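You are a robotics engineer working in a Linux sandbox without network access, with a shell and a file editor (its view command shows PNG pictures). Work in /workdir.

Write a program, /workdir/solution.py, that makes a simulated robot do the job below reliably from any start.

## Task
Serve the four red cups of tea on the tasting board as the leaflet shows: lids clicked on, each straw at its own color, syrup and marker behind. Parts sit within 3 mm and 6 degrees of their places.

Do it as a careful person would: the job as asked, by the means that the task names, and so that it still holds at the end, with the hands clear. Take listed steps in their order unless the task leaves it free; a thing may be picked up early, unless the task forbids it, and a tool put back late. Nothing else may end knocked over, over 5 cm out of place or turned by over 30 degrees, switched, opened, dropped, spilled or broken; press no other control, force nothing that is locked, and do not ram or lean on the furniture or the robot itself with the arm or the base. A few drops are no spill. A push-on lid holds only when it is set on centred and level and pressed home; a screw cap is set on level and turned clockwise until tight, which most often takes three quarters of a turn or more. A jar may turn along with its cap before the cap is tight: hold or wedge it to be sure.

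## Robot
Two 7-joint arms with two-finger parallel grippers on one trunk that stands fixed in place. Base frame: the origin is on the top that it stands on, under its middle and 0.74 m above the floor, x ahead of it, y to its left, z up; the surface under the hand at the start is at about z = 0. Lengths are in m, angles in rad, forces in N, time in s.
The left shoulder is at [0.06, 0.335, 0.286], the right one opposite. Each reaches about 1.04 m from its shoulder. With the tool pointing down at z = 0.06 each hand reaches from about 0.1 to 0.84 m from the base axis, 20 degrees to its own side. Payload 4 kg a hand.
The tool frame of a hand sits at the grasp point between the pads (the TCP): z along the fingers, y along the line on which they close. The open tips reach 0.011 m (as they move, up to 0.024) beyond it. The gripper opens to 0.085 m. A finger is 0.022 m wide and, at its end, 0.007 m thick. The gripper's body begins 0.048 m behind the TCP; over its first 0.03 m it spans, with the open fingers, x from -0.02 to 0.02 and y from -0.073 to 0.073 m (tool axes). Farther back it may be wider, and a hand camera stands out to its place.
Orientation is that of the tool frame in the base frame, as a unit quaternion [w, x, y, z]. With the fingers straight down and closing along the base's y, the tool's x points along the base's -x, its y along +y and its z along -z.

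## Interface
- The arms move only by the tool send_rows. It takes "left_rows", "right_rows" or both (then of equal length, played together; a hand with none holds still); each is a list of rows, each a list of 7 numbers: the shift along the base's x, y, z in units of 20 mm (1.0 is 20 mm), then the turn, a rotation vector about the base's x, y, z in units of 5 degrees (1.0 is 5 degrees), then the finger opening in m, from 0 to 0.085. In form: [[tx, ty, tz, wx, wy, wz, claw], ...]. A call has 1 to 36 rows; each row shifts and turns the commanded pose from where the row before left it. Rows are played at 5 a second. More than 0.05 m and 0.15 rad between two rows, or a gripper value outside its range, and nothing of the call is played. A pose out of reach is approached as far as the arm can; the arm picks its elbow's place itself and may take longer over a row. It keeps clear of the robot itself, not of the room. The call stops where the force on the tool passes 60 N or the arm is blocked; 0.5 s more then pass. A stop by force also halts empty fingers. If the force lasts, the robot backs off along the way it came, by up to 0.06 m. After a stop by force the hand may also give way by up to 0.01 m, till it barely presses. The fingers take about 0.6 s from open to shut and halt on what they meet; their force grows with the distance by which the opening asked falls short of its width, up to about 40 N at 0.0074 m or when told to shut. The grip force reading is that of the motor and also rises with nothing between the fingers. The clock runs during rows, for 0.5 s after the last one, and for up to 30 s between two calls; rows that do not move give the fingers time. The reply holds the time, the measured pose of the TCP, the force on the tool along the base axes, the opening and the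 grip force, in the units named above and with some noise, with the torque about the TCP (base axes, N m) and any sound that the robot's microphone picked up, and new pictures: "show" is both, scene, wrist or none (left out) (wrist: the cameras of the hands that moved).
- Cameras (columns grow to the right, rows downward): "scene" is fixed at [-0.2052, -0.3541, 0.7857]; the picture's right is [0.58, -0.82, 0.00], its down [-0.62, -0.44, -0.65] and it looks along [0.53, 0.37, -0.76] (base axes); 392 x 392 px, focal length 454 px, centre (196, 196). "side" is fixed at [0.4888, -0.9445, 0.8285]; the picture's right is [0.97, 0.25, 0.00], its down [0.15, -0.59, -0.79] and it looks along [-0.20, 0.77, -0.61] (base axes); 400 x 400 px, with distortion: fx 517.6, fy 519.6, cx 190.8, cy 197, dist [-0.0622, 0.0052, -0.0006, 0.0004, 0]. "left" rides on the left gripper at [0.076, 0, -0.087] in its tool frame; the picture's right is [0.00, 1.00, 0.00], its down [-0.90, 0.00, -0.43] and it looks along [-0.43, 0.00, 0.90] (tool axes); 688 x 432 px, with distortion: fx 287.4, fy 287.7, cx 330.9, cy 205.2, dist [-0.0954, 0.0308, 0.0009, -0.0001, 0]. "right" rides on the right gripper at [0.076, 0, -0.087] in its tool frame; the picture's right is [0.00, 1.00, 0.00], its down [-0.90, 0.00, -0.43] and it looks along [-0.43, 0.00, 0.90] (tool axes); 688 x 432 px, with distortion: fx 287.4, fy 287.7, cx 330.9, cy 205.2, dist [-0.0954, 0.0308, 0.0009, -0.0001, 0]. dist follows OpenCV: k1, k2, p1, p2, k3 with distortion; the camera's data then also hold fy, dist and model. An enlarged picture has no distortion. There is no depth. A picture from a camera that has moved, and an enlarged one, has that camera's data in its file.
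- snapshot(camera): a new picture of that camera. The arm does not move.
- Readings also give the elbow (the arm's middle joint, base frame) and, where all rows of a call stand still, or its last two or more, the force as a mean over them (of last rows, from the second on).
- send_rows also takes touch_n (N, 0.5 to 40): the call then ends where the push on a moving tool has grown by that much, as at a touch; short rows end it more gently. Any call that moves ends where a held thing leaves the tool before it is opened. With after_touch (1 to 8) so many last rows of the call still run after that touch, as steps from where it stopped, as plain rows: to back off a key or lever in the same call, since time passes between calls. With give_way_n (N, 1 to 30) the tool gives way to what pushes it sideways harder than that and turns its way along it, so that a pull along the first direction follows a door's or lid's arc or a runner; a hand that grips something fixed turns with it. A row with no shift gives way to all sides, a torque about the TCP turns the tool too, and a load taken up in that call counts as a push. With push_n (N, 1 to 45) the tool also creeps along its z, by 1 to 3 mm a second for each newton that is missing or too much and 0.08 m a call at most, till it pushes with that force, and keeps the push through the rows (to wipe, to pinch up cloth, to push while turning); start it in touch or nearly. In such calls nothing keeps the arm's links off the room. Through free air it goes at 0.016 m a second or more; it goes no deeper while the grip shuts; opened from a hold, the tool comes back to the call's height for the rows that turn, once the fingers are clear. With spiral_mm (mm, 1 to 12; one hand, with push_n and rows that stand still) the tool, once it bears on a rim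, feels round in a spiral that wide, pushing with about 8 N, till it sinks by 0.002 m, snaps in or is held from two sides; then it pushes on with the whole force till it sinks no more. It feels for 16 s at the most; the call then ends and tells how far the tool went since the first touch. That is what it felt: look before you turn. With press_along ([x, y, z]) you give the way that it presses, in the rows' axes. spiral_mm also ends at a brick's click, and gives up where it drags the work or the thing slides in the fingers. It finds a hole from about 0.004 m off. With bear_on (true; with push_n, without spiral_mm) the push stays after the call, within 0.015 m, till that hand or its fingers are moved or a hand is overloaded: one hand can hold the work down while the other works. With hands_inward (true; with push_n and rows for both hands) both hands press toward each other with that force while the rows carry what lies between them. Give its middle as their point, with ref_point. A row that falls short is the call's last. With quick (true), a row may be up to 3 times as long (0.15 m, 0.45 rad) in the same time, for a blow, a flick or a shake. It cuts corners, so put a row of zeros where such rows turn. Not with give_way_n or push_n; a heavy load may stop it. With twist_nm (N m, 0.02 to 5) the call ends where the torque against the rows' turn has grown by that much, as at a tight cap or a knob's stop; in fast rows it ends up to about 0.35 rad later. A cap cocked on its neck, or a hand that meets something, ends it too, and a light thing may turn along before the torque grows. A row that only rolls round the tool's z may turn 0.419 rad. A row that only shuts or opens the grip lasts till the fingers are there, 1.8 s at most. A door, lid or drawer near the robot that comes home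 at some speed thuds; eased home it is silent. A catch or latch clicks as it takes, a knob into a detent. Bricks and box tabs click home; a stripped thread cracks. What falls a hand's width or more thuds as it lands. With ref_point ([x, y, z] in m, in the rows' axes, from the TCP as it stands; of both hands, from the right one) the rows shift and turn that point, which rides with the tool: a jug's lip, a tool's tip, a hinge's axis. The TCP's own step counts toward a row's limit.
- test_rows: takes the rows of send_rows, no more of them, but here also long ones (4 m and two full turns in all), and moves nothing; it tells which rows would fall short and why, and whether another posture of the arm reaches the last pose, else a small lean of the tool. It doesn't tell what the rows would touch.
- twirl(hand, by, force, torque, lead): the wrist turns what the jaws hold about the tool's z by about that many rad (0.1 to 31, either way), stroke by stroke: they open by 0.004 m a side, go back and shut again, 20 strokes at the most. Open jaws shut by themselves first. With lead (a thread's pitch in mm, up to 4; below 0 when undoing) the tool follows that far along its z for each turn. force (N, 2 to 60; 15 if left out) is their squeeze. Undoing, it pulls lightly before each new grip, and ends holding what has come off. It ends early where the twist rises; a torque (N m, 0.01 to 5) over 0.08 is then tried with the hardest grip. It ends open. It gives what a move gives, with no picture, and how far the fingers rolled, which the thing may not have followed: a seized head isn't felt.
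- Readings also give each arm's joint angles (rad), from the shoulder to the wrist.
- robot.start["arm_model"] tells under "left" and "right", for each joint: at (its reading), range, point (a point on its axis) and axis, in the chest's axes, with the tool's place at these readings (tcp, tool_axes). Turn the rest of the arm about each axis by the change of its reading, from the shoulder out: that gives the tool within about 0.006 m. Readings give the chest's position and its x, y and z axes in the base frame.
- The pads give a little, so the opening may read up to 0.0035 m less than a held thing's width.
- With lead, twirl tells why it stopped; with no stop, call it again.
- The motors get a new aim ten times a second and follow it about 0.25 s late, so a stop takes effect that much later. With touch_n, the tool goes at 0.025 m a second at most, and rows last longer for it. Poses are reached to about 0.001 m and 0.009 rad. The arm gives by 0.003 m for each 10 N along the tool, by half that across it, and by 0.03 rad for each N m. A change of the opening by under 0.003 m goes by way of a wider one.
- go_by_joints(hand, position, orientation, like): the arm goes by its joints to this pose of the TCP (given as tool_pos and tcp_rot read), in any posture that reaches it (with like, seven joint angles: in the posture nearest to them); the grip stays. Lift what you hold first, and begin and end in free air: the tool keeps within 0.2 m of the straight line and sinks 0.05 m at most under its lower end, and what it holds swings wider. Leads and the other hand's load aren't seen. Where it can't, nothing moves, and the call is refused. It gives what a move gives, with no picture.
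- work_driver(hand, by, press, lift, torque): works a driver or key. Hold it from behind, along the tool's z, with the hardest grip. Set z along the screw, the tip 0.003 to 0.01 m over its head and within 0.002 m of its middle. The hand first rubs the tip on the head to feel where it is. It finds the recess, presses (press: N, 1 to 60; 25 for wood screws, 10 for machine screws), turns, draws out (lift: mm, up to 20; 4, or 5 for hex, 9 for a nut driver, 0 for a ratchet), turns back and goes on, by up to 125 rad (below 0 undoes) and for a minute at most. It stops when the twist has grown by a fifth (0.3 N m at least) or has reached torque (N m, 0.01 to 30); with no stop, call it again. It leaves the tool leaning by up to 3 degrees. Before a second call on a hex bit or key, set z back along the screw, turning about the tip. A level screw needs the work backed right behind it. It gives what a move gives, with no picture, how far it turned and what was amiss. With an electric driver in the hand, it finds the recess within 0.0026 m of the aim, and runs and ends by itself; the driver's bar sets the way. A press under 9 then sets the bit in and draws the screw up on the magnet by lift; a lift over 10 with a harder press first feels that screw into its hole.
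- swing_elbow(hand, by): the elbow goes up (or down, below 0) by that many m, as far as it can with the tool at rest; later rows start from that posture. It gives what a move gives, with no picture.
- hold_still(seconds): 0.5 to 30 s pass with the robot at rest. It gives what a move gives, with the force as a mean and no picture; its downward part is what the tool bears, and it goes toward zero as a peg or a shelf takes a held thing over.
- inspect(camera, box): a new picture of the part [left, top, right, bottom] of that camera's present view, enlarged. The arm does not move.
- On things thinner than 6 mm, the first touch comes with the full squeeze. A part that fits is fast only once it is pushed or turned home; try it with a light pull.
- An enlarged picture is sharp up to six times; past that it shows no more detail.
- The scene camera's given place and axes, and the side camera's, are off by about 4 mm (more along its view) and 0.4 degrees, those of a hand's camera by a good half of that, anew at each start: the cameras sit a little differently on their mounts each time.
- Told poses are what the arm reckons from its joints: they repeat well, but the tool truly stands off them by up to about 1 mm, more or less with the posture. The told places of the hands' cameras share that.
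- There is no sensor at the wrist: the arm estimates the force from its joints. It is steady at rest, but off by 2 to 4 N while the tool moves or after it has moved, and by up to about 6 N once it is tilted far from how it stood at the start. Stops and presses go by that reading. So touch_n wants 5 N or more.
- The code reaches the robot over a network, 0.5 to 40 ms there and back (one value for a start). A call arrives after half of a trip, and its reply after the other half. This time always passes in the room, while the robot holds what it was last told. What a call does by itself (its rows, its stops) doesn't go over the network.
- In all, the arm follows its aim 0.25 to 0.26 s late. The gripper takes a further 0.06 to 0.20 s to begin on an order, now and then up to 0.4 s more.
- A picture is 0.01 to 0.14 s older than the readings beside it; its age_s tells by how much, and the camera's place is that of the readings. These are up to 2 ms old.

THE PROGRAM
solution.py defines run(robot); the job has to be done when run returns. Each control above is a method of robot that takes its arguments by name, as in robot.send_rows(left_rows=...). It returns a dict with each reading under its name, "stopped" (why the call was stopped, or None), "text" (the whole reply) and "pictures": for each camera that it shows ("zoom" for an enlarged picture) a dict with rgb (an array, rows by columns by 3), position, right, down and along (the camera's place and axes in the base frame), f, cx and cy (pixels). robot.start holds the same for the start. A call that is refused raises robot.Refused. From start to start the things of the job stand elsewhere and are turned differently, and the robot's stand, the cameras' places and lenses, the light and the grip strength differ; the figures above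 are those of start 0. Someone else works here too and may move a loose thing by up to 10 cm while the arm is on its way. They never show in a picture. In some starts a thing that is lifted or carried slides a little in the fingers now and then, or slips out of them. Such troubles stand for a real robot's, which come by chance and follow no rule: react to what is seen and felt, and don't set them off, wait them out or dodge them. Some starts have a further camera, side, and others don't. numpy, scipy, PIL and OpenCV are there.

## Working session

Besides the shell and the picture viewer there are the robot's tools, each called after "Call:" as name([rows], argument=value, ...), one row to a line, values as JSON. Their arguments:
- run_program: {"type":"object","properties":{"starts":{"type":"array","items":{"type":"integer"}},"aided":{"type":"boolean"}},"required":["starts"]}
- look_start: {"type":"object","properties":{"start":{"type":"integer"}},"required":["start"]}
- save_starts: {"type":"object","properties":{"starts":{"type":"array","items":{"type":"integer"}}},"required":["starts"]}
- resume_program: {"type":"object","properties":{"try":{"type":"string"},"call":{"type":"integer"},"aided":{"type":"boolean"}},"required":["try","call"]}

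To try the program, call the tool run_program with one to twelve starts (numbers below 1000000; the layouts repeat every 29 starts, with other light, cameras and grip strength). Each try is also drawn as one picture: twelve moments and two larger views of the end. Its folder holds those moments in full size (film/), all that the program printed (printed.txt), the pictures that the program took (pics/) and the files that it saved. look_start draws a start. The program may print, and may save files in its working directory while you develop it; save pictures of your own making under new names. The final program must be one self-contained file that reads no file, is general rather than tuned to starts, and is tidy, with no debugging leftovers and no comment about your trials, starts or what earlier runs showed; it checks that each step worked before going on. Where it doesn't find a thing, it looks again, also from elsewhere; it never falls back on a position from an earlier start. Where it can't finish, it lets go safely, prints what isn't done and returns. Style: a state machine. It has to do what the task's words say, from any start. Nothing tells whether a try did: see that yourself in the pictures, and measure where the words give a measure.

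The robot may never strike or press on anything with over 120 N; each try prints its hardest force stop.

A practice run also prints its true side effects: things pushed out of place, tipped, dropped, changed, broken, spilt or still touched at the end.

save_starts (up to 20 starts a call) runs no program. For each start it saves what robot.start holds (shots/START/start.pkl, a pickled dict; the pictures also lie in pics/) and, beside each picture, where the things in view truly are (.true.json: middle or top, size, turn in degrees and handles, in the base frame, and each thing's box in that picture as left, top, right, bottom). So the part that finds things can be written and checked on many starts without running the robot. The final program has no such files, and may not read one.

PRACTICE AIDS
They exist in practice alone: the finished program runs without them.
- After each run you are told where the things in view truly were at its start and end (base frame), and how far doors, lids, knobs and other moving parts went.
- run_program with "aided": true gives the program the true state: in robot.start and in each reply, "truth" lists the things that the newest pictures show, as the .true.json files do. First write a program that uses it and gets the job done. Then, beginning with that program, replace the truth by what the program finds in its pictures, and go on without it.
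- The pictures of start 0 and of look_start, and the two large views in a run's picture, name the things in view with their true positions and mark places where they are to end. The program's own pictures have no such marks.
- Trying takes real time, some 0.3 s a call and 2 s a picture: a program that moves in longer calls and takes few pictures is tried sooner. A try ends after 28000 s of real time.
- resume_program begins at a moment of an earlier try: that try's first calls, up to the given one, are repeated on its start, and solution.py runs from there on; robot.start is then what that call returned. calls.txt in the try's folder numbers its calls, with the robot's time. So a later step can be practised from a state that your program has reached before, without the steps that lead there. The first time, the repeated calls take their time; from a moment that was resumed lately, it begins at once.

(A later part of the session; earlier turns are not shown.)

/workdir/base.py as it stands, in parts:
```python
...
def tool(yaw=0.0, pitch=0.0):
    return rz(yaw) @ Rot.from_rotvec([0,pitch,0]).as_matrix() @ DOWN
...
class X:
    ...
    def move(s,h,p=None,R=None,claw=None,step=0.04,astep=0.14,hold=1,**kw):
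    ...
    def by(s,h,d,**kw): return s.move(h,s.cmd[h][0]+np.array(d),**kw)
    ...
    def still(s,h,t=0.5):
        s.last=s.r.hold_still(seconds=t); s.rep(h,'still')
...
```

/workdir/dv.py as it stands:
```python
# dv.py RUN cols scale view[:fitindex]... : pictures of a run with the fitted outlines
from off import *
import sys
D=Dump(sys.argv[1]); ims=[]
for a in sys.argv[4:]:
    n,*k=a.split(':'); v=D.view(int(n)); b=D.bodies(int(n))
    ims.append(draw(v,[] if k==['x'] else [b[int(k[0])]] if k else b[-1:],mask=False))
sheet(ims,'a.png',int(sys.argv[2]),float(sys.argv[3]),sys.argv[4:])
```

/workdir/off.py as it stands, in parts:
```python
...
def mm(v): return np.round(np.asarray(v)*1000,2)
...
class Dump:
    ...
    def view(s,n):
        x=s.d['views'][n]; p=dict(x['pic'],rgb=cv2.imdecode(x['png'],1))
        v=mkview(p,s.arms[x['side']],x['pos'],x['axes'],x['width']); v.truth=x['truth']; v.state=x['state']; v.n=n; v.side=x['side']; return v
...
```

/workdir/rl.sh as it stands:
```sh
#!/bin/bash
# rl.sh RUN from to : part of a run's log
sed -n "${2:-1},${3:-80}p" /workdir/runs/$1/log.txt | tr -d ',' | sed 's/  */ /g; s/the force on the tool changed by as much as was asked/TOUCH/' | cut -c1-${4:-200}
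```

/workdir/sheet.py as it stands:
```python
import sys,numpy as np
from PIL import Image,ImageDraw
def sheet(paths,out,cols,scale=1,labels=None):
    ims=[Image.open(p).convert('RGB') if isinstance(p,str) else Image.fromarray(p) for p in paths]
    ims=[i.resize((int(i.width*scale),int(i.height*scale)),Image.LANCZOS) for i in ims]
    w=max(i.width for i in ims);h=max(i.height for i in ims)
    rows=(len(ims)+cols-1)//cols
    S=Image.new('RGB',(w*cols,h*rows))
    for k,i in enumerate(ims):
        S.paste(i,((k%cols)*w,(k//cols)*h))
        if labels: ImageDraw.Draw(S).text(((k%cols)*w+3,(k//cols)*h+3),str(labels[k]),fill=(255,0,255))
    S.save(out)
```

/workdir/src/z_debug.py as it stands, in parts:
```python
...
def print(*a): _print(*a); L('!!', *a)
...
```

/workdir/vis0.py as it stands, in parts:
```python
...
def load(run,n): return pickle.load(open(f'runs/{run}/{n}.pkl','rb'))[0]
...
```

View /workdir/a.png

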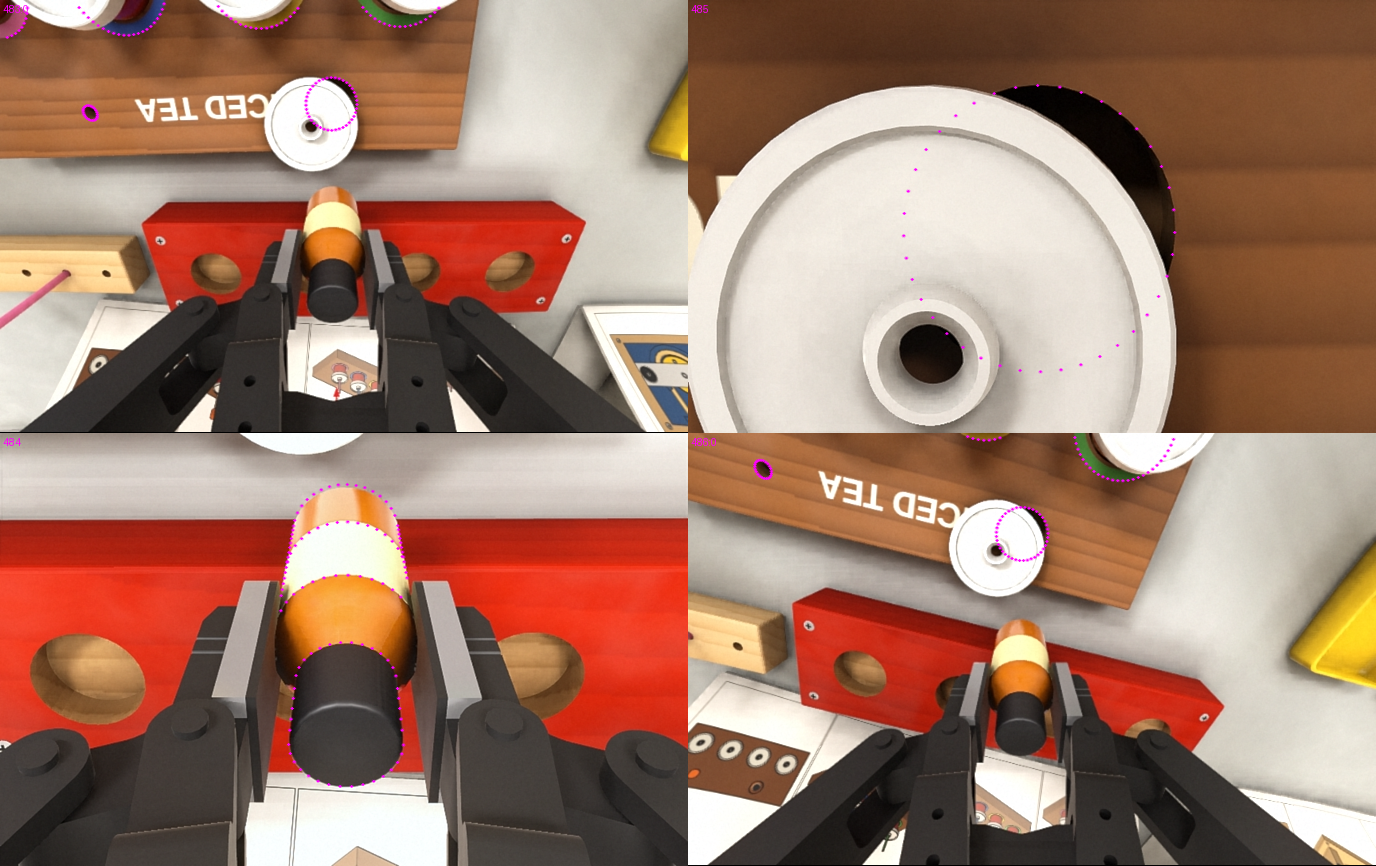

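```bash
cd /workdir && grep -n "left the tool" runs/014_start0/log.txt | cut -c1-300; ./rl.sh 014_start0 1915 1955 230; echo ....; ./rl.sh 014_start0 156 235 200
```

```text
1936:2184.7    #1479 l 21r [227.3, -57.0, 174.2] F [0.4, 0.7, -0.9] w 0.0455 0.0 el 0.56  stopped in row 4 (left hand): the held thing left the tool; the commanded pose is now the measured one
1937:2184.7 !! aim: the left arm stopped: stopped in row 4 (left hand): the held thing left the tool; the commanded pose is now the measured one
2165.2 #1464 l 16r [226.9 -56.9 121.7] F [0.2 0.5 0.9] w 0.0528 20.9 el 0.55 
2165.2 AIM
2165.2 fit board [457] 0.0 [197.2 4.6 32.0] d [0.0 0.0 0.0] lean [0.0 0.0] true [223.0 5.0 16.0] tilt 0 err [-25.8 -0.4 16.0]
2165.2 fit board [457] 0.02 [403.3 -205.9 32.3] d [2.1 -2.8 0.3] lean [0.0 0.0] true [223.0 5.0 16.0] tilt 0 err [180.3 -210.9 16.4]
2165.2 fit board [457] 0.03 [445.1 -143.6 32.3] d [1.6 -2.5 0.3] lean [0.0 0.0] true [223.0 5.0 16.0] tilt 0 err [222.1 -148.6 16.4]
2170.2 #1467 l 21r [244.9 3.8 344.7] F [0.6 -0.3 0.5] w 0.0525 21.1 el 0.53 
2170.2 fit board [458] 0.91 [197.7 4.6 31.6] d [0.5 -0.0 -0.4] lean [0.0 0.0] true [223.0 5.0 16.0] tilt 0 err [-25.3 -0.4 15.7]
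2170.2 CARRY
2174.2 #1470 l 16r [226.7 -57.3 121.9] F [1.3 0.3 0.4] w 0.0525 20.9 el 0.54 
2174.2 AIM
2174.2 fit board [459] 0.0 [197.7 4.6 32.0] d [0.0 0.0 0.0] lean [0.0 0.0] true [223.0 5.0 16.0] tilt 0 err [-25.3 -0.4 16.0]
2174.2 fit board [459] 0.1 [370.9 -223.6 32.2] d [-0.4 -2.2 0.2] lean [0.0 0.0] true [223.0 5.0 16.0] tilt 0 err [147.9 -228.6 16.2]
2174.2 fit board [459] 0.08 [418.4 -164.3 32.0] d [-0.0 -1.2 0.0] lean [0.0 0.0] true [223.0 5.0 16.0] tilt 0 err [195.4 -169.3 16.1]
2179.2 #1473 l 21r [244.6 4.2 345.3] F [0.4 -0.8 -0.2] w 0.0525 20.3 el 0.53 
2179.2 fit board [460] 0.91 [197.9 4.6 31.9] d [0.2 0.0 -0.1] lean [0.0 0.0] true [223.0 5.0 16.0] tilt 0 err [-25.1 -0.4 16.0]
2179.2 CARRY
2183.1 #1476 l 16r [227.3 -57.0 121.2] F [0.3 0.3 0.2] w 0.0525 21.4 el 0.54 
2183.1 AIM
2183.1 fit board [461] 0.0 [197.9 4.6 32.0] d [0.0 0.0 0.0] lean [0.0 0.0] true [223.0 5.0 16.0] tilt 0 err [-25.1 -0.4 16.0]
2183.1 fit board [461] 0.02 [403.8 -206.3 32.3] d [2.7 -3.3 0.3] lean [0.0 0.0] true [223.0 5.0 16.0] tilt 0 err [180.8 -211.3 16.4]
2183.1 fit board [461] 0.04 [446.1 -144.5 32.4] d [2.6 -3.4 0.4] lean [0.0 0.0] true [223.0 5.0 16.0] tilt 0 err [223.1 -149.5 16.4]
2184.7 #1479 l 21r [227.3 -57.0 174.2] F [0.4 0.7 -0.9] w 0.0455 0.0 el 0.56 stopped in row 4 (left hand): the held thing left the tool; the commanded pose is now the measured one
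2184.7 !! aim: the left arm stopped: stopped in row 4 (left hand): the held thing left the tool; the commanded pose is now the measured one
2184.7 RECOVER
2185.7 #1480 l 1r [227.3 -56.6 172.8] F [0.5 -0.5 -0.2] w 0.0668 0.1 el 0.56 
2185.7 SEARCH
2186.8 #1481 l 3r [227.9 -55.9 192.3] F [0.2 -0.2 -0.9] w 0.0668 0.1 el 0.57 
2191.6 #1483 l 21r [209.1 -60.0 213.2] F [0.9 0.3 0.8] w 0.0853 0.0 el 0.66 
2191.6 fit board [462] 0.66 [198.0 4.1 31.7] d [0.1 -0.5 -0.3] lean [0.0 0.0] true [223.0 5.0 16.0] tilt 0 err [-25.0 -0.9 15.8]
2191.6 fit lid [462] 0.59 [279.6 81.4 0.1] d [1.6 1.4 0.1] lean [0.0 0.0] true [276.0 69.0 39.0] tilt 0 err [3.6 12.4 -32.4]
2191.6 fit lid [462] 0.0 [170.0 160.0 0.0] d [0.0 0.0 0.0] lean [0.0 0.0] true [196.0 118.0 68.0] tilt 0 err [-26.0 42.0 -61.5]
2191.6 fit lid [462] 0.0 [168.0 70.0 0.0] d [0.0 0.0 0.0] lean [0.0 0.0] true [198.0 44.0 68.0] tilt 0 err [-30.0 26.0 -61.5]
2191.6 fit lid [462] 0.0 [172.0 -22.0 0.0] d [0.0 0.0 0.0] lean [0.0 0.0] true [200.0 -33.0 68.0] tilt 0 err [-28.0 11.0 -61.5]
2191.6 fit lid [462] 0.14 [-9.6 28.9 0.2] d [-1.6 0.9 0.2] lean [0.0 0.0] true [198.0 44.0 68.0] tilt 0 err [-207.6 -15.1 -61.3]
2191.6 fit lid [462] 0.0 [170.0 -132.0 0.0] d [0.0 0.0 0.0] lean [0.0 0.0] true [200.0 -33.0 68.0] tilt 0 err [-30.0 -99.0 -61.5]
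2191.6 fit lid [462] 0.0 [168.0 -108.0 0.0] d [0.0 0.0 0.0] lean [0.0 0.0] true [200.0 -33.0 68.0] tilt 0 err [-32.0 -75.0 -61.5]
2191.6 fit lid [462] 0.2 [47.8 2.1 0.3] d [-4.2 -1.9 0.3] lean [0.0 0.0] true [198.0 44.0 68.0] tilt 0 err [-150.2 -41.9 -61.2]
2191.6 CHOOSE
2191.6 APPROACH the yellow straw left cost 0.2 yaw 1.31 pitch 0.0 [395.1 -107.8 7.0]
2198.1 #1486 l 17r [395.3 -107.7 151.5] F [0.3 -0.7 0.4] w 0.0177 0.1 el 0.52 
2198.1 fit straw [463] 0.88 [395.7 -107.8 6.9] d [0.6 0.0 -0.1] lean [0.0 0.0] true [395.0 -108.0 55.0] tilt 0 err [0.7 0.2 -0.6]
....
 179.3 APPROACH the lid at green right cost 0.1 yaw 0.79 pitch 0.0 [217.5 242.6 0.4]
 187.5 #132 r 28r [217.1 243.1 57.5] F [0.6 -2.2 0.1] w 0.0663 0.0 el 0.5 
 187.5 fit lid [33] 0.9 [218.2 243.0 0.7] d [0.7 0.4 0.3] lean [0.0 0.0] true [217.0 244.0 7.0] tilt 0 err [1.2 -1.0 0.2]
 187.5 GRASP
 188.5 #134 r 2r [218.3 242.8 57.8] F [-0.3 -1.6 0.1] w 0.0663 0.0 el 0.5 
 190.6 #135 r 8r [219.1 242.5 23.9] F [0.2 -2.2 -1.0] w 0.0663 0.0 el 0.48 {'touch_n': 6} 
 190.6 fit lid [34] 0.85 [218.3 243.0 0.3] d [0.1 -0.0 -0.5] lean [0.0 0.0] true [217.0 244.0 7.0] tilt 0 err [1.3 -1.0 -0.2]
 190.6 fit lid [34 33] 0.86 [218.3 243.0 0.4] d [-0.0 0.0 0.2] lean [0.0 0.0] true [217.0 244.0 7.0] tilt 0 err [1.3 -1.0 -0.1]
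 191.7 #137 r 2r [217.5 243.6 22.8] F [-0.6 -1.2 -1.3] w 0.0663 0.1 el 0.48 
 192.7 #138 r 2r [218.4 242.5 23.0] F [-0.3 -1.0 -1.3] w 0.0663 0.1 el 0.48 
 193.6 #139 r 1r [218.4 242.6 23.1] F [-0.5 -1.3 -1.0] w 0.0536 31.1 el 0.48 
 195.3 #140 r 6r [218.6 242.9 57.9] F [-1.0 -1.2 -1.8] w 0.0536 31.4 el 0.5 
 195.3 CARRY
 200.4 #142 r 22r [195.5 160.3 115.8] F [-0.2 -2.1 -0.2] w 0.0536 31.1 el 0.6 
 205.1 #143 r 21r [171.3 69.1 115.4] F [-0.6 -0.6 -1.3] w 0.0536 31.4 el 0.66 
 205.1 AIM
 205.1 fit board [35] 0.83 [198.9 4.2 32.0] d [-0.4 0.2 -0.0] lean [0.0 0.0] true [223.0 5.0 16.0] tilt 0 err [-24.1 -0.8 16.0]
 205.1 fit lid [36] 0.82 [171.7 68.5 93.1] d [0.6 -0.5 0.3] lean [0.1 -0.3] true [170.0 69.0 99.0] tilt 0 err [1.8 -0.5 0.6]
 205.1 fit lid [36] 0.82 [171.8 68.6 93.2] d [0.6 -0.4 0.4] lean [0.0 -0.5] true [170.0 69.0 99.0] tilt 0 err [1.8 -0.5 0.7]
 205.1 fit cup [37] 0.94 [196.5 115.9 20.6] d [-0.7 -1.0 -0.2] lean [0.2 0.5] true [196.0 117.0 43.0] tilt 0 err [0.6 -0.9 1.1]
 205.1 INSERT
 207.0 #147 r 5r [195.7 115.7 115.4] F [0.8 -1.4 -1.2] w 0.0536 31.0 el 0.64 
 208.5 #148 r 5r [195.1 116.7 95.7] F [-0.5 -2.2 -1.9] w 0.0536 31.3 el 0.63 {'touch_n': 6} 
 209.5 #149 r 2r [195.8 115.8 96.0] F [-0.9 -1.6 -1.7] w 0.0536 31.2 el 0.63 
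 210.6 #150 r 3r [195.9 117.3 96.1] F [0.1 -2.2 -2.4] w 0.0536 31.4 el 0.63 
 211.5 #151 r 2r [196.8 116.5 96.3] F [0.3 -1.7 -1.5] w 0.0536 30.9 el 0.63 
 212.5 #152 r 2r [195.6 115.8 96.2] F [-0.2 -1.4 -2.2] w 0.0536 31.1 el 0.63 
 213.4 #153 r 2r [196.5 116.7 94.9] F [0.1 -2.2 -1.9] w 0.0536 31.1 el 0.63 
 215.2 #154 r 6r [197.1 117.2 85.3] F [0.2 -1.7 0.0] w 0.0536 30.7 el 0.62 {'touch_n': 6} stopped in row 6 (right hand): TOUCH; the commanded pose now lies on the row's line as far along as the tool g
 216.1 #155 r 2r [197.1 117.4 85.2] F [0.1 -1.7 1.1] w 0.0536 31.4 el 0.62 
 217.0 #156 r 2r [197.1 117.7 85.1] F [-0.1 -2.2 2.9] w 0.0536 30.9 el 0.62 
 217.9 #157 r 2r [197.4 118.0 84.9] F [-0.2 -2.1 6.7] w 0.0536 31.3 el 0.62 
 218.9 #158 r 2r [197.3 118.4 84.7] F [0.1 -3.1 8.6] w 0.0536 30.9 el 0.62 
 219.8 #159 r 2r [197.3 117.8 83.9] F [-0.8 -2.6 8.7] w 0.0536 31.2 el 0.62 heard: snap
 220.7 #160 r 2r [197.3 118.0 83.8] F [-0.8 -2.6 10.5] w 0.0536 31.1 el 0.62 
 221.7 #161 r 2r [197.4 118.3 83.6] F [-0.9 -2.7 12.3] w 0.0536 31.6 el 0.62 
 222.6 #162 r 2r [197.5 118.7 83.1] F [-1.6 -3.0 13.7] w 0.0536 30.6 el 0.62 
 223.5 #163 r 2r [197.2 118.7 81.7] F [-0.6 -2.2 12.4] w 0.0533 23.5 el 0.62 
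 224.4 #164 r 2r [197.3 119.0 80.9] F [-1.2 -2.7 14.3] w 0.0533 23.3 el 0.62 
 225.4 #165 r 2r [197.4 119.0 80.4] F [-0.9 -2.0 14.3] w 0.0533 23.4 el 0.62 
 226.3 #166 r 2r [197.3 119.5 79.3] F [-0.9 -2.8 15.1] w 0.0533 22.8 el 0.62 
 226.3 RELEASE
 227.2 #167 r 2r [197.2 119.2 79.4] F [-0.2 -0.7 8.4] w 0.0528 23.5 el 0.62 
 228.6 #168 r 1r [197.2 118.6 79.3] F [0.3 -1.9 -1.2] w 0.0663 0.0 el 0.62 
 229.9 #169 r 4r [196.3 117.0 109.4] F [-0.6 -0.9 -2.0] w 0.0663 0.1 el 0.63 
 229.9 fit lid [38] 0.92 [198.1 118.1 61.7] d [1.6 2.2 -0.9] lean [-0.3 -0.4] true [196.0 118.0 68.0] tilt 0 err [2.1 0.0 0.2]
 229.9 CHOOSE
 229.9 APPROACH the lid at yellow right cost 0.2 yaw 0.79 pitch 0.0 [58.4 192.4 0.1]
 237.9 #172 r 30r [58.1 192.5 58.0] F [-0.1 -1.8 -1.1] w 0.0663 0.1 el 0.54 
 237.9 fit lid [39] 0.87 [58.0 194.2 0.5] d [-0.4 1.7 0.4] lean [0.0 0.0] true [57.0 195.0 7.0] tilt 0 err [1.0 -0.8 -0.0]
 237.9 GRASP
 239.0 #174 r 2r [58.4 194.0 58.2] F [0.2 -2.3 -0.4] w 0.0663 0.0 el 0.54 
 241.1 #175 r 8r [59.3 193.9 24.0] F [0.7 -1.6 -0.2] w 0.0663 0.1 el 0.52 {'touch_n': 6} 
 241.1 fit lid [40] 0.83 [58.0 193.8 0.3] d [0.0 -0.3 -0.2] lean [0.0 0.0] true [57.0 195.0 7.0] tilt 0 err [1.0 -1.2 -0.2]
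 241.1 fit lid [40 39] 0.81 [58.1 194.1 0.2] d [0.0 0.2 -0.1] lean [0.0 0.0] true [57.0 195.0 7.0] tilt 0 err [1.1 -0.9 -0.3]
 242.2 #177 r 2r [57.4 194.4 22.4] F [0.3 -2.2 -0.7] w 0.0663 0.2 el 0.52 
 243.3 #178 r 3r [58.3 194.0 22.7] F [0.5 -1.1 -0.2] w 0.0663 0.1 el 0.52 
 244.5 #179 r 1r [58.3 194.0 22.7] F [0.6 -1.2 -0.1] w 0.0543 30.8 el 0.52 
 246.2 #180 r 6r [58.1 193.6 57.2] F [-0.1 -1.6 -0.6] w 0.0543 31.1 el 0.54 
 246.2 CARRY
 251.3 #182 r 22r [126.3 97.0 115.3] F [0.6 -1.4 -0.8] w 0.0543 31.5 el 0.63 
 256.0 #183 r 21r [170.9 -5.1 115.4] F [-1.1 -2.6 -1.6] w 0.0543 31.1 el 0.68 
 256.0 AIM
 256.0 fit board [41] 0.87 [198.9 3.9 32.0] d [-0.1 -0.2 -0.0] lean [0.0 0.0] true [223.0 5.0 16.0] tilt 0 err [-24.1 -1.1 16.0]
 256.0 fit lid [42] 0.77 [171.7 -5.8 93.4] d [0.8 -0.9 0.5] lean [-0.1 -0.2] true [170.0 -5.0 100.0] tilt 0 err [1.7 -0.8 -0.1]
 256.0 fit lid [42] 0.76 [171.8 -5.6 93.6] d [0.9 -0.7 0.7] lean [-0.3 -0.6] true [170.0 -5.0 100.0] tilt 0 err [1.8 -0.7 0.1]
 256.0 fit cup [43] 0.92 [199.3 42.6 21.0] d [0.5 0.8 0.7] lean [-0.4 -0.7] true [198.0 43.0 43.0] tilt 0 err [1.2 -0.7 1.5]
 256.0 INSERT
 257.9 #187 r 5r [198.3 43.5 114.5] F [0.4 -2.0 -1.4] w 0.0543 31.6 el 0.66 
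 259.4 #188 r 5r [198.2 43.2 96.7] F [0.3 -1.7 -0.6] w 0.0543 31.1 el 0.65 {'touch_n': 6} 
 260.4 #189 r 2r [199.3 43.7 95.9] F [0.2 -1.5 -0.4] w 0.0543 31.8 el 0.65 
 261.3 #190 r 2r [198.2 43.4 95.9] F [0.1 -1.8 -0.6] w 0.0543 31.6 el 0.65 
 263.3 #191 r 7r [198.2 43.8 85.0] F [0.2 -2.4 0.1] w 0.0543 31.6 el 0.65 {'touch_n': 6} stopped in row 7 (right hand): TOUCH; the commanded pose now lies on the row's line as far along as the tool go
 264.2 #192 r 2r [198.2 43.9 84.9] F [0.1 -2.7 1.6] w 0.0543 31.1 el 0.65 
 265.1 #193 r 2r [198.3 44.1 84.8] F [-0.1 -3.1 3.6] w 0.0543 30.9 el 0.65 
 266.1 #194 r 2r [198.4 44.3 84.7] F [-0.1 -3.4 6.0] w 0.0543 31.1 el 0.65 
 267.0 #195 r 2r [198.3 44.6 84.2] F [0.5 -3.3 9.9] w 0.0543 31.4 el 0.65 
 267.9 #196 r 2r [198.4 44.4 83.3] F [-0.3 -2.2 10.0] w 0.0543 30.9 el 0.65 heard: snap
 268.8 #197 r 2r [198.5 44.5 83.2] F [-0.7 -4.0 12.5] w 0.0543 31.3 el 0.65 
 269.8 #198 r 2r [198.6 44.6 83.1] F [-0.9 -4.4 14.2] w 0.0543 30.9 el 0.65 
```

```bash
cd /workdir && awk 'NR>250 && NR<1940' runs/014_start0/log.txt | grep -E "fit lid|APPROACH|#.* w 0\.05" | tr -d ',' | awk '/APPROACH/{print} /fit lid/{print} /#/{w=$(NF-3); if (w!=lw) {n++; if (n<40) print; lw=w}}' | cut -c1-150 | head -90
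```

```text
 301.1    fit lid [46] 0.85 [138.4 -202.6 0.3] d [-0.1 -0.1 -0.5] lean [0.0 0.0] true [138.0 -202.0 7.0] tilt 0 err [0.4 -0.6 -0.2]
 301.1    fit lid [46 45] 0.86 [138.4 -202.5 0.4] d [0.1 0.1 0.1] lean [0.0 0.0] true [138.0 -202.0 7.0] tilt 0 err [0.4 -0.5 -0.1]
 303.3    #217 l 1r [138.7 -201.0 24.0] F [0.1 -1.2 0.7] w 0.0543 31.6 el 0.55  
 309.1    fit lid [48] 0.7 [226.6 14.5 97.2] d [-0.2 -0.1 -0.1] lean [0.2 0.2] true [226.0 15.0 103.0] tilt 0 err [0.6 -0.5 0.7]
 309.1    fit lid [48] 0.7 [226.5 14.4 97.4] d [-0.2 -0.2 0.1] lean [0.5 0.7] true [226.0 15.0 103.0] tilt 0 err [0.6 -0.6 0.9]
 312.7    #225 l 6r [201.5 -32.0 97.8] F [0.1 -0.5 0.8] w 0.0543 30.7 el 0.63 {'touch_n': 6} 
 313.9    #226 l 3r [201.1 -31.2 97.6] F [-0.5 -0.9 0.6] w 0.0543 31.5 el 0.63  
 319.4    #231 l 6r [200.9 -32.2 86.7] F [1.1 -0.6 2.1] w 0.0541 31.0 el 0.62 {'touch_n': 6} stopped in row 6 (left hand): TOUCH; the commanded pose n
 320.4    #232 l 2r [201.0 -32.3 86.6] F [0.9 -0.7 3.1] w 0.0541 31.3 el 0.62  
 324.1    #236 l 2r [200.5 -33.2 85.3] F [-0.4 2.1 13.7] w 0.0541 30.8 el 0.62  heard: snap
 325.0    #237 l 2r [200.6 -33.3 85.3] F [-1.2 2.3 16.2] w 0.0541 30.6 el 0.62  
 328.6    fit lid [50] 0.91 [199.9 -34.2 62.0] d [-0.2 -1.1 -1.0] lean [0.1 0.3] true [200.0 -33.0 68.0] tilt 0 err [-0.1 -1.2 0.5]
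 328.6 APPROACH the lid at pink left cost 1.5 yaw 3.14 pitch 0.3 [336.9 -243.9 1.0]
 334.1    fit lid [51] 0.85 [337.0 -243.8 1.0] d [0.1 0.1 -0.0] lean [0.0 0.0] true [336.0 -244.0 7.0] tilt 0 err [1.0 0.2 0.5]
 336.4    fit lid [52] 0.77 [337.0 -243.8 0.8] d [-0.1 -0.0 -0.2] lean [0.0 0.0] true [336.0 -244.0 7.0] tilt 0 err [1.0 0.2 0.3]
 336.4    fit lid [52 51] 0.81 [337.0 -243.8 0.8] d [0.0 0.0 0.1] lean [0.0 0.0] true [336.0 -244.0 7.0] tilt 0 err [1.0 0.2 0.3]
 340.1    #249 l 1r [334.3 -243.5 25.4] F [-0.4 -2.1 0.7] w 0.0533 23.5 el 0.51  
1070.2    #732 l 16r [226.9 -57.3 122.1] F [0.7 -0.2 -0.7] w 0.0528 22.5 el 0.54  
2170.2    #1467 l 21r [244.9 3.8 344.7] F [0.6 -0.3 0.5] w 0.0525 21.1 el 0.53  
```

```bash
cd /workdir && ls runs/014_start0 | head -20; cat runs/014_start0/printed.txt | head -20; python3 - <<'E'
import pickle
d=pickle.load(open('shots/0/start.pkl','rb'))
print(d.keys())
print(d['text'][:1500])
E
cat shots/0/pics/*scene.true.json | head -c 2500
```

```text
calls.txt
dump.pkl
film
film.png
log.txt
pics
printed.txt
solution.py
aim: the left arm stopped: stopped in row 4 (left hand): the held thing left the tool; the commanded pose is now the measured one
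aim: the place for the syrup bottle can't be made out
aim: the place for the syrup bottle can't be made out
aim: the place for the syrup bottle can't be made out
aim: the place for the syrup bottle can't be made out
not done: the syrup bottle
not done: the marker
not done: the lid at pink
not done: the pink straw
calls 1660 views 515 clock 2408.1 cpu 127 setbacks 5
dict_keys(['stopped', 'text', 'clock', 'left_tool_pos', 'left_tcp_rot', 'left_contact_force', 'left_moment', 'left_width', 'left_grip_force', 'left_joint angles', 'left_elbow', 'right_tool_pos', 'right_tcp_rot', 'right_contact_force', 'right_moment', 'right_width', 'right_grip_force', 'right_joint angles', 'right_elbow', 'chest position', 'chest axes', 'pictures', 'arm_model'])
clock: 0.0
left_tool_pos: [0.4365, 0.1463, 0.2698]
left_tcp_rot: [0.001, -0.001, 1.0, -0.001]
left_contact_force: [0.0, 0.0, 0.0]
left_moment: [0.0, 0.0, 0.0]
left_width: 0.0853
left_grip_force: 0.1
left_joint angles: [0.059, 0.349, -0.539, 1.613, 0.187, 1.23, 2.506]
left_elbow: [0.201, 0.328, 0.6819]
right_tool_pos: [0.4028, -0.2227, 0.3506]
right_tcp_rot: [0.001, 0.0, 1.0, 0.0]
right_contact_force: [0.0, 0.0, 0.0]
right_moment: [0.0, 0.0, 0.0]
right_width: 0.0853
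right_grip_force: 0.1
right_joint angles: [-0.658, 0.325, -1.288, 1.573, 0.314, 1.478, 2.498]
right_elbow: [0.156, -0.416, 0.687]
chest position: [-0.0, -0.0, 0.2857]
chest axes: [[1.0, 0.0004, 0.0], [-0.0004, 1.0, 0.0], [0.0, 0.0, 1.0]]
{"time_s": 0.0, "things": [{"name": "tasting board", "centre": [0.223, 0.005, 0.016], "size": [0.31, 0.14, 0.032], "yaw": -89.0, "tilt": 0, "foot_top_z": [0.0, 0.032], "box": [96, 177, 258, 300]}, {"name": "sample cup", "centre": [0.385, 0.218, 0.049], "size": [0.049, 0.048, 0.047], "yaw": -90.0, "tilt": 0, "foot_top_z": [0.025, 0.072], "box": [132, 124, 154, 147]}, {"name": "reusable straw", "centre": [0.395, -0.18, 0.055], "size": [0.006, 0.006, 0.095], "yaw": -90.0, "tilt": 0, "foot_top_z": [0.007, 0.102], "box": [293, 192, 303, 218]}, {"name": "sample cup", "centre": [0.385, 0.143, 0.049], "size": [0.049, 0.048, 0.047], "yaw": -90.0, "tilt": 0, "foot_top_z": [0.025, 0.072], "box": [158, 136, 179, 160]}, {"name": "reusable straw", "centre": [0.395, -0.108, 0.055], "size": [0.006, 0.006, 0.095], "yaw": -90.0, "tilt": 0, "foot_top_z": [0.007, 0.102], "box": [263, 177, 271, 203]}, {"name": "sample cup", "centre": [0.385, 0.068, 0.049], "size": [0.049, 0.048, 0.047], "yaw": -90.0, "tilt": 0, "foot_top_z": [0.025, 0.072], "box": [184, 149, 207, 173]}, {"name": "reusable straw", "centre": [0.395, -0.216, 0.055], "size": [0.006, 0.006, 0.095], "yaw": -90.0, "tilt": 0, "foot_top_z": [0.007, 0.102], "box": [309, 200, 319, 226]}, {"name": "sample cup", "centre": [0.385, -0.007, 0.049], "size": [0.049, 0.048, 0.047], "yaw": -90.0, "tilt": 0, "foot_top_z": [0.025, 0.072], "box": [213, 163, 236, 188]}, {"name": "reusable straw", "centre": [0.395, -0.144, 0.055], "size": [0.006, 0.006, 0.095], "yaw": -90.0, "tilt": 0, "foot_top_z": [0.007, 0.102],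 "box": [278, 185, 286, 210]}, {"name": "syrup bottle", "centre": [0.239, -0.292, 0.038], "size": [0.028, 0.028, 0.076], "yaw": -80.0, "tilt": 0, "foot_top_z": [0.0, 0.076]}, {"name": "order marker", "centre": [0.395, -0.252, 0.057], "size": [0.022, 0.022, 0.1], "yaw": -90.0, "tilt": 0, "foot_top_z": [0.007, 0.107], "box": [325, 204, 341, 235]}, {"name": "cup lid", "centre": [0.138, -0.202, 0.007], "size": [0.054, 0.053, 0.013], "yaw": -91.0, "tilt": 0, "foot_top_z": [0.0, 0.013], "box": [224, 307, 254, 337]}, {"name": "cup lid", "centre": [0.057, 0.195, 0.007], "size": [0.054, 0.053, 0.013], "yaw": -95.0, "tilt": 0, "foot_top_z": [0.0, 0.013], "box": [48, 236, 66, 253]}, {"name": "cup lid", "centre": [0.336, -0.244, 0.007], "size": [0.054, 0.053, 0.013], "yaw": -79.0, "tilt": 0, "foot_top_z": [0.0, 0.013], "box": [294, 245, 322, 270]}, {"name": "cup lid", "centre": [0.217, 0.244, 0.007], "size": [0.054, 0.053, 0.013], "yaw"
```

```bash
cd /workdir && ./rl.sh 014_start0 332 362 190; python3 - <<'E'
from off import *
D=Dump('014_start0')
for n in (52,53,55,101,201,301,401,451,459,461):
    v=D.view(n)
    t=[t for t in v.truth if 'lid' in t['name']]
    t=min(t,key=lambda t:np.linalg.norm(t['centre']-v.tool_pos))
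    print(n,v.state,mm((t['centre']-v.tool_pos)@v.tool_axes),t['tilt'],v.opening)
E
python3 dv.py 014_start0 2 0.8 52:x 53:x 301:x 461:x
```

```text
 385.4 AIM
 385.4 fit board [61] 0.0 [198.0 4.2 32.0] d [0.0 0.0 0.0] lean [0.0 0.0] true [223.0 5.0 16.0] tilt 0 err [-25.0 -0.8 16.0]
 385.4 fit board [61] 0.03 [403.8 -205.3 32.1] d [1.0 -1.2 0.1] lean [0.0 0.0] true [223.0 5.0 16.0] tilt 0 err [180.8 -210.3 16.1]
 385.4 fit board [61] 0.04 [442.4 -141.0 32.1] d [1.1 -1.2 0.1] lean [0.0 0.0] true [223.0 5.0 16.0] tilt 0 err [219.4 -146.0 16.2]
 390.5 #279 l 21r [245.2 4.6 344.5] F [0.0 -1.4 1.1] w 0.0533 23.8 el 0.58 
 390.5 fit board [62] 0.92 [197.8 4.3 31.9] d [-0.2 0.1 -0.1] lean [0.0 0.0] true [223.0 5.0 16.0] tilt 0 err [-25.2 -0.7 15.9]
 390.5 CARRY
 394.4 #282 l 16r [226.7 -57.8 121.8] F [0.3 -1.8 0.5] w 0.0533 23.7 el 0.6 
 394.4 AIM
 394.4 fit board [63] 0.0 [197.8 4.3 32.0] d [0.0 0.0 0.0] lean [0.0 0.0] true [223.0 5.0 16.0] tilt 0 err [-25.2 -0.7 16.0]
 394.4 fit board [63] 0.07 [400.3 -197.6 32.2] d [2.4 3.6 0.2] lean [0.0 0.0] true [223.0 5.0 16.0] tilt 0 err [177.3 -202.6 16.3]
 394.4 fit board [63] 0.07 [428.0 -128.0 32.2] d [2.3 3.5 0.2] lean [0.0 0.0] true [223.0 5.0 16.0] tilt 0 err [205.0 -133.0 16.2]
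 399.5 #285 l 21r [245.3 4.2 345.2] F [0.2 -1.4 0.1] w 0.0533 24.0 el 0.58 
 399.5 fit board [64] 0.92 [197.7 4.3 31.9] d [-0.1 0.0 -0.1] lean [0.0 0.0] true [223.0 5.0 16.0] tilt 0 err [-25.3 -0.7 16.0]
 399.5 CARRY
 403.4 #288 l 16r [226.6 -57.8 122.3] F [0.2 -1.2 0.6] w 0.0533 24.0 el 0.6 
 403.4 AIM
 403.4 fit board [65] 0.0 [197.7 4.3 32.0] d [0.0 0.0 0.0] lean [0.0 0.0] true [223.0 5.0 16.0] tilt 0 err [-25.3 -0.7 16.0]
 403.4 fit board [65] 0.03 [403.7 -204.9 32.1] d [0.4 -1.0 0.1] lean [0.0 0.0] true [223.0 5.0 16.0] tilt 0 err [180.7 -209.9 16.1]
 403.4 fit board [65] 0.05 [441.8 -140.2 32.0] d [-0.1 -0.7 0.0] lean [0.0 0.0] true [223.0 5.0 16.0] tilt 0 err [218.8 -145.2 16.1]
 408.5 #291 l 21r [244.8 4.6 344.0] F [-0.3 -1.5 0.3] w 0.0533 24.0 el 0.58 
 408.5 fit board [66] 0.91 [198.0 4.3 31.9] d [0.3 0.0 -0.1] lean [0.0 0.0] true [223.0 5.0 16.0] tilt 0 err [-25.0 -0.7 16.0]
 408.5 CARRY
 412.5 #294 l 16r [228.1 -57.7 121.7] F [-0.5 -1.5 0.2] w 0.0533 24.0 el 0.6 
 412.5 AIM
 412.5 fit board [67] 0.0 [198.0 4.3 32.0] d [0.0 0.0 0.0] lean [0.0 0.0] true [223.0 5.0 16.0] tilt 0 err [-25.0 -0.7 16.0]
 412.5 fit board [67] 0.02 [403.9 -205.3 32.1] d [0.6 -1.5 0.1] lean [0.0 0.0] true [223.0 5.0 16.0] tilt 0 err [180.9 -210.3 16.2]
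 412.5 fit board [67] 0.02 [442.1 -140.7 32.1] d [0.3 -1.2 0.1] lean [0.0 0.0] true [223.0 5.0 16.0] tilt 0 err [219.1 -145.7 16.1]
 417.6 #297 l 21r [244.8 3.8 345.0] F [0.8 -0.5 0.5] w 0.0533 24.2 el 0.58 
 417.6 fit board [68] 0.9 [197.8 4.8 31.9] d [-0.2 0.4 -0.1] lean [0.0 0.0] true [223.0 5.0 16.0] tilt 0 err [-25.2 -0.2 16.0]
 417.6 CARRY
52 grasp [-4.02 -0.6  19.27] 0 0.066
53 aim [-3.41  1.03 17.15] 1 0.0533
55 aim [-3.11  0.78 16.63] 1 0.0533
101 aim [-5.08  0.97 16.95] 1 0.0533
201 aim [-7.99  0.2  17.84] 3 0.0533
301 aim [-11.62   0.27  17.17] 4 0.0528
401 aim [-14.26   0.61  16.89] 5 0.0528
451 aim [-16.04   0.55  17.11] 6 0.0528
459 aim [-15.8    0.81  17.07] 6 0.0525
461 aim [-15.85   0.44  17.35] 6 0.0525
```

View /workdir/a.png

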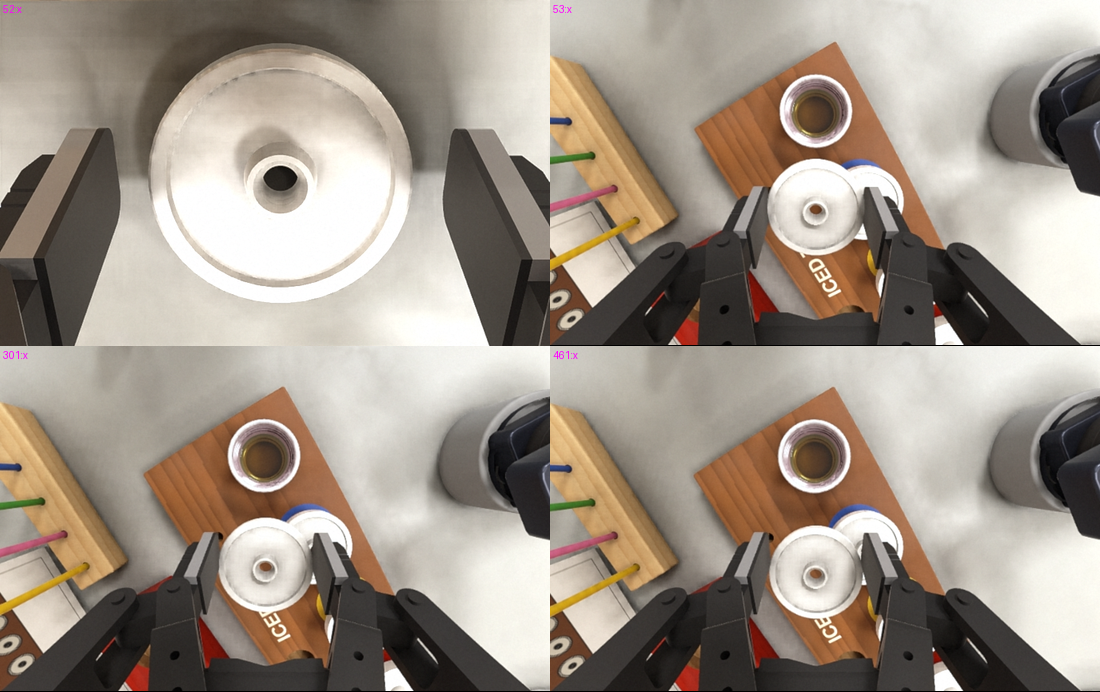

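```bash
cd /workdir && sed -n 147,156p runs/014_start0/calls.txt | cut -c1-260; grep -n "touch\|spiral\|push_n" exp*.py | head -30
```

```text
147 207.0 s send_rows
148 208.5 s send_rows
149 209.5 s send_rows
150 210.6 s send_rows
151 211.5 s send_rows
152 212.5 s send_rows
153 213.4 s send_rows
154 215.2 s send_rows
155 216.1 s send_rows
156 217.0 s send_rows
exp2.py:23:    x.move('right',[0.336,-0.244,0.0],step=0.01,touch_n=6)
exp2.py:40:        x.move('right',P,step=0.01,touch_n=6)
exp2.py:51:        x.move('right',P+[0,0,0.04]); x.move('right',P,step=0.01,touch_n=6); x.grip('right',w0); x.move('right',[P[0],P[1],0.22])
exp3.py:16:        x.by(h,[0,0,-0.035],touch_n=t,step=0.01); x.still(h); x.move(h,[0.32,0.205,0.04])
exp3.py:18:        x.by(h,[0,0,-0.035],touch_n=t,step=0.002); x.still(h); x.move(h,[0.32,0.205,0.04])
exp3.py:20:    x.by(h,[0,0,-0.035],touch_n=8,step=0.002); x.still(h); x.move(h,[0.32,0.205,0.04])
exp5.py:16:        at(ring[rk],0.05,touch_n=6,step=0.005); x.snap(h,f'cupd{k}'); x.grip(h,0.062); x.by(h,[0,0,0.05]); x.snap(h,f'cupe{k}'); at(ring[rk],0.16)
exp5.py:20:        at(ring[k],0.06,touch_n=6,step=0.003); x.snap(h,f'lidd{k}')
exp5.py:28:        x.by(h,[0,0,-0.07],touch_n=6,step=0.004); p=x.snap(h,f'strd{k}');x.zoom(h,box(p,[*ring[k],0.07],115),f'strdz{k}')
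exp5.py:30:            x.move(h,push_n=8,spiral_mm=3,hold=3)
exp5.py:31:            x.by(h,[0,0,-0.06],touch_n=6,step=0.004)
```

```bash
cd /workdir && cat base.py | head -70; cp solution.py /tmp/sol_debug.py
```

```text
import numpy as np, cv2, pickle, json, time
from scipy.spatial.transform import Rotation as Rot
np.set_printoptions(precision=4,suppress=True,linewidth=200)
DOWN = np.diag([-1.0, 1.0, -1.0])
def rz(a): return Rot.from_rotvec([0,0,a]).as_matrix()
def tool(yaw=0.0, pitch=0.0):
    return rz(yaw) @ Rot.from_rotvec([0,pitch,0]).as_matrix() @ DOWN
def q2m(q): return Rot.from_quat([q[1],q[2],q[3],q[0]]).as_matrix()
def m2q(m):
    q=Rot.from_matrix(m).as_quat(); return [float(q[3]),float(q[0]),float(q[1]),float(q[2])]
class X:
    def __init__(s, robot):
        s.r=robot; s.last=robot.start; s.n=0; s.log=open('log.txt','w')
        s.claw={h:min(0.085,s.last[h+'_width']) for h in ('left','right')}
        s.cmd={h:(s.pos(h),s.rot(h)) for h in ('left','right')}
    def pos(s,h): return np.array(s.last[h+'_tool_pos'])
    def rot(s,h): return q2m(s.last[h+'_tcp_rot'])
    def rep(s,h,tag=''):
        p,R=s.cmd[h]; L=s.last
        print(h[0],tag,'at',s.pos(h)*1e3,'e',((s.pos(h)-p)*1e3).round(1),(Rot.from_matrix(s.rot(h)@R.T).as_rotvec()*1e3).round(0),'F',L[h+'_contact_force'],'w',L[h+'_width'],L[h+'_grip_force'],'q',np.round(L[h+'_joint angles'],2),'t',L['clock'], s.extra(),file=s.log,flush=True)
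    def move(s,h,p=None,R=None,claw=None,step=0.04,astep=0.14,hold=1,**kw):
        p0,R0=s.cmd[h]
        p=p0 if p is None else np.array(p,float); R=R0 if R is None else R
        if claw is not None: s.claw[h]=claw
        d=p-p0; w=Rot.from_matrix(R@R0.T).as_rotvec()
        n=max(1,int(np.ceil(max(np.linalg.norm(d)/step,np.linalg.norm(w)/astep))))
        rows=[[*map(float,d/n/0.02),*map(float,w/n/np.radians(5)),s.claw[h]]]*n+[[0,0,0,0,0,0,s.claw[h]]]*hold
        s.cmd[h]=(p,R)
        while rows:
            s.last=s.r.send_rows(**{h+'_rows':rows[:36]},**kw); rows=rows[36:]
            if s.last['stopped'] or 'out of reach' in s.last['text'] or 'push_n' in kw:
                if 'touch_n' in kw and 'line' in (s.last['stopped'] or ''):
                    u=d/np.linalg.norm(d); s.cmd[h]=(p0+u*((s.pos(h)-p0)@u),R)
                else: s.cmd[h]=(s.pos(h),s.rot(h))
                break
        s.rep(h,str(kw) if kw else '')
        return s.last
    def by(s,h,d,**kw): return s.move(h,s.cmd[h][0]+np.array(d),**kw)
    def joints(s,h,p,R,like=None):
        kw={} if like is None else {'like':list(like)}
        s.last=s.r.go_by_joints(hand=h,position=list(map(float,p)),orientation=m2q(R),**kw); s.cmd[h]=(np.array(p,float),R); s.rep(h,'joints')
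    def still(s,h,t=0.5):
        s.last=s.r.hold_still(seconds=t); s.rep(h,'still')
    def extra(s):
        return [l[:230] for l in s.last['text'].split('\n') if not l.startswith(('left_','right_','clock','chest')) and 'joints allow' not in l and 'so far' not in l]
    def snap(s,c,name=None):
        r=s.r.snapshot(camera=c); p=r['pictures'][c]
        s.n+=1
        pickle.dump((p,r.get('truth'),{k:v for k,v in s.last.items() if k not in('pictures','truth')}),open(f'{name or s.n}.pkl','wb'))
        return p
    def zoom(s,c,box,name=None):
        r=s.r.inspect(camera=c,box=box); p=r['pictures']['zoom']
        s.n+=1
        pickle.dump((p,r.get('truth'),{k:v for k,v in s.last.items() if k not in('pictures','truth')}),open(f'{name or s.n}.pkl','wb'))
        return p
    def grip(s,h,w,n=1):
        s.claw[h]=w
        s.last=s.r.send_rows(**{h+'_rows':[[0,0,0,0,0,0,w]]*n}); s.rep(h,f'grip {w}')
def proj(p,P):
    d=np.array(P)-p['position']; c=np.array([d@p['right'],d@p['down'],d@p['along']])
    return np.array([p['cx']+p['f']*c[0]/c[2],p['cy']+p['f']*c[1]/c[2]])
def box(p,P,w):
    u,v=proj(p,P); h=w*432/688
    u=np.clip(u,w/2,688-w/2); v=np.clip(v,h/2,432-h/2)
    return [int(u-w/2),int(v-h/2),int(u+w/2),int(v+h/2)]
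```

```bash
cd /workdir && cat base.py > solution.py && cat >> solution.py <<'E'
def run(robot):
    x=X(robot); h='right'
    x.move('left',[0.25,0.5,0.35],tool(1.5))
    rng=np.random.default_rng(0)
    for P,yaw in (([0.2,0.0,0.2],0.8),([0.25,-0.15,0.2],2.0)):
        x.move(h,P,tool(yaw))
        for k in range(6): x.by(h,[0,0,0])
        for k in range(3): x.still(h,0.5)
        for k in range(4): x.by(h,[0,0,-0.004],step=0.002)
        for k in range(10): x.by(h,[*rng.normal(0,0.0006,2),0])
        for k in range(4): x.by(h,[0,0,-0.006],step=0.003,touch_n=6)
        for k in range(6): x.by(h,[0,0,-0.001])
        for k in range(4): x.by(h,[0,0,-0.006],step=0.002,hold=4)
E
```

```text
(no output)
```

Call:
run_program(starts=[0])

```text
start 0: the program ran to its end; ended at 94 s after 77 calls; force stops 0; side effects: none; picture: runs/015_start0/film.png
truly, at the start (base frame, m): tasting board middle [0.223, 0.005, 0.016], turned -89.0 degrees; sample cup middle [0.385, 0.218, 0.049], turned -90.0 degrees; reusable straw middle [0.395, -0.18, 0.055], turned -90.0 degrees; sample cup middle [0.385, 0.143, 0.049], turned -90.0 degrees; reusable straw middle [0.395, -0.108, 0.055], turned -90.0 degrees; sample cup middle [0.385, 0.068, 0.049], turned -90.0 degrees; reusable straw middle [0.395, -0.216, 0.055], turned -90.0 degrees; sample cup middle [0.385, -0.007, 0.049], turned -90.0 degrees; reusable straw middle [0.395, -0.144, 0.055], turned -90.0 degrees; syrup bottle middle [0.239, -0.292, 0.038], turned -80.0 degrees; order marker middle [0.395, -0.252, 0.057], turned -90.0 degrees; cup lid middle [0.138, -0.202, 0.007], turned -91.0 degrees; cup lid middle [0.057, 0.195, 0.007], turned -95.0 degrees; cup lid middle [0.336, -0.244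, 0.007], turned -79.0 degrees; cup lid middle [0.217, 0.244, 0.007], turned -62.0 degrees; leaflet middle [0.558, 0.052, 0.133], turned -95.0 degrees
truly, at the end (base frame, m): tasting board middle [0.223, 0.005, 0.016], turned -89.0 degrees; sample cup middle [0.385, 0.218, 0.049], turned -90.0 degrees; reusable straw middle [0.395, -0.18, 0.055], turned -90.0 degrees; sample cup middle [0.385, 0.143, 0.049], turned -90.0 degrees; reusable straw middle [0.395, -0.108, 0.055], turned -90.0 degrees; sample cup middle [0.385, 0.068, 0.049], turned -90.0 degrees; reusable straw middle [0.395, -0.216, 0.055], turned -90.0 degrees; sample cup middle [0.385, -0.007, 0.049], turned -90.0 degrees; reusable straw middle [0.395, -0.144, 0.055], turned -90.0 degrees; syrup bottle middle [0.239, -0.292, 0.038], turned -80.0 degrees; order marker middle [0.395, -0.252, 0.057], turned -90.0 degrees; cup lid middle [0.138, -0.202, 0.007], turned -91.0 degrees; cup lid middle [0.057, 0.195, 0.007], turned -95.0 degrees; cup lid middle [0.336, -0.244, 0.007], turned -79.0 degrees; cup lid middle [0.217, 0.244, 0.007], turned -62.0 degrees; thumb knob middle [0.235, 0.469, 0.123], turned -90.0 degrees
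```

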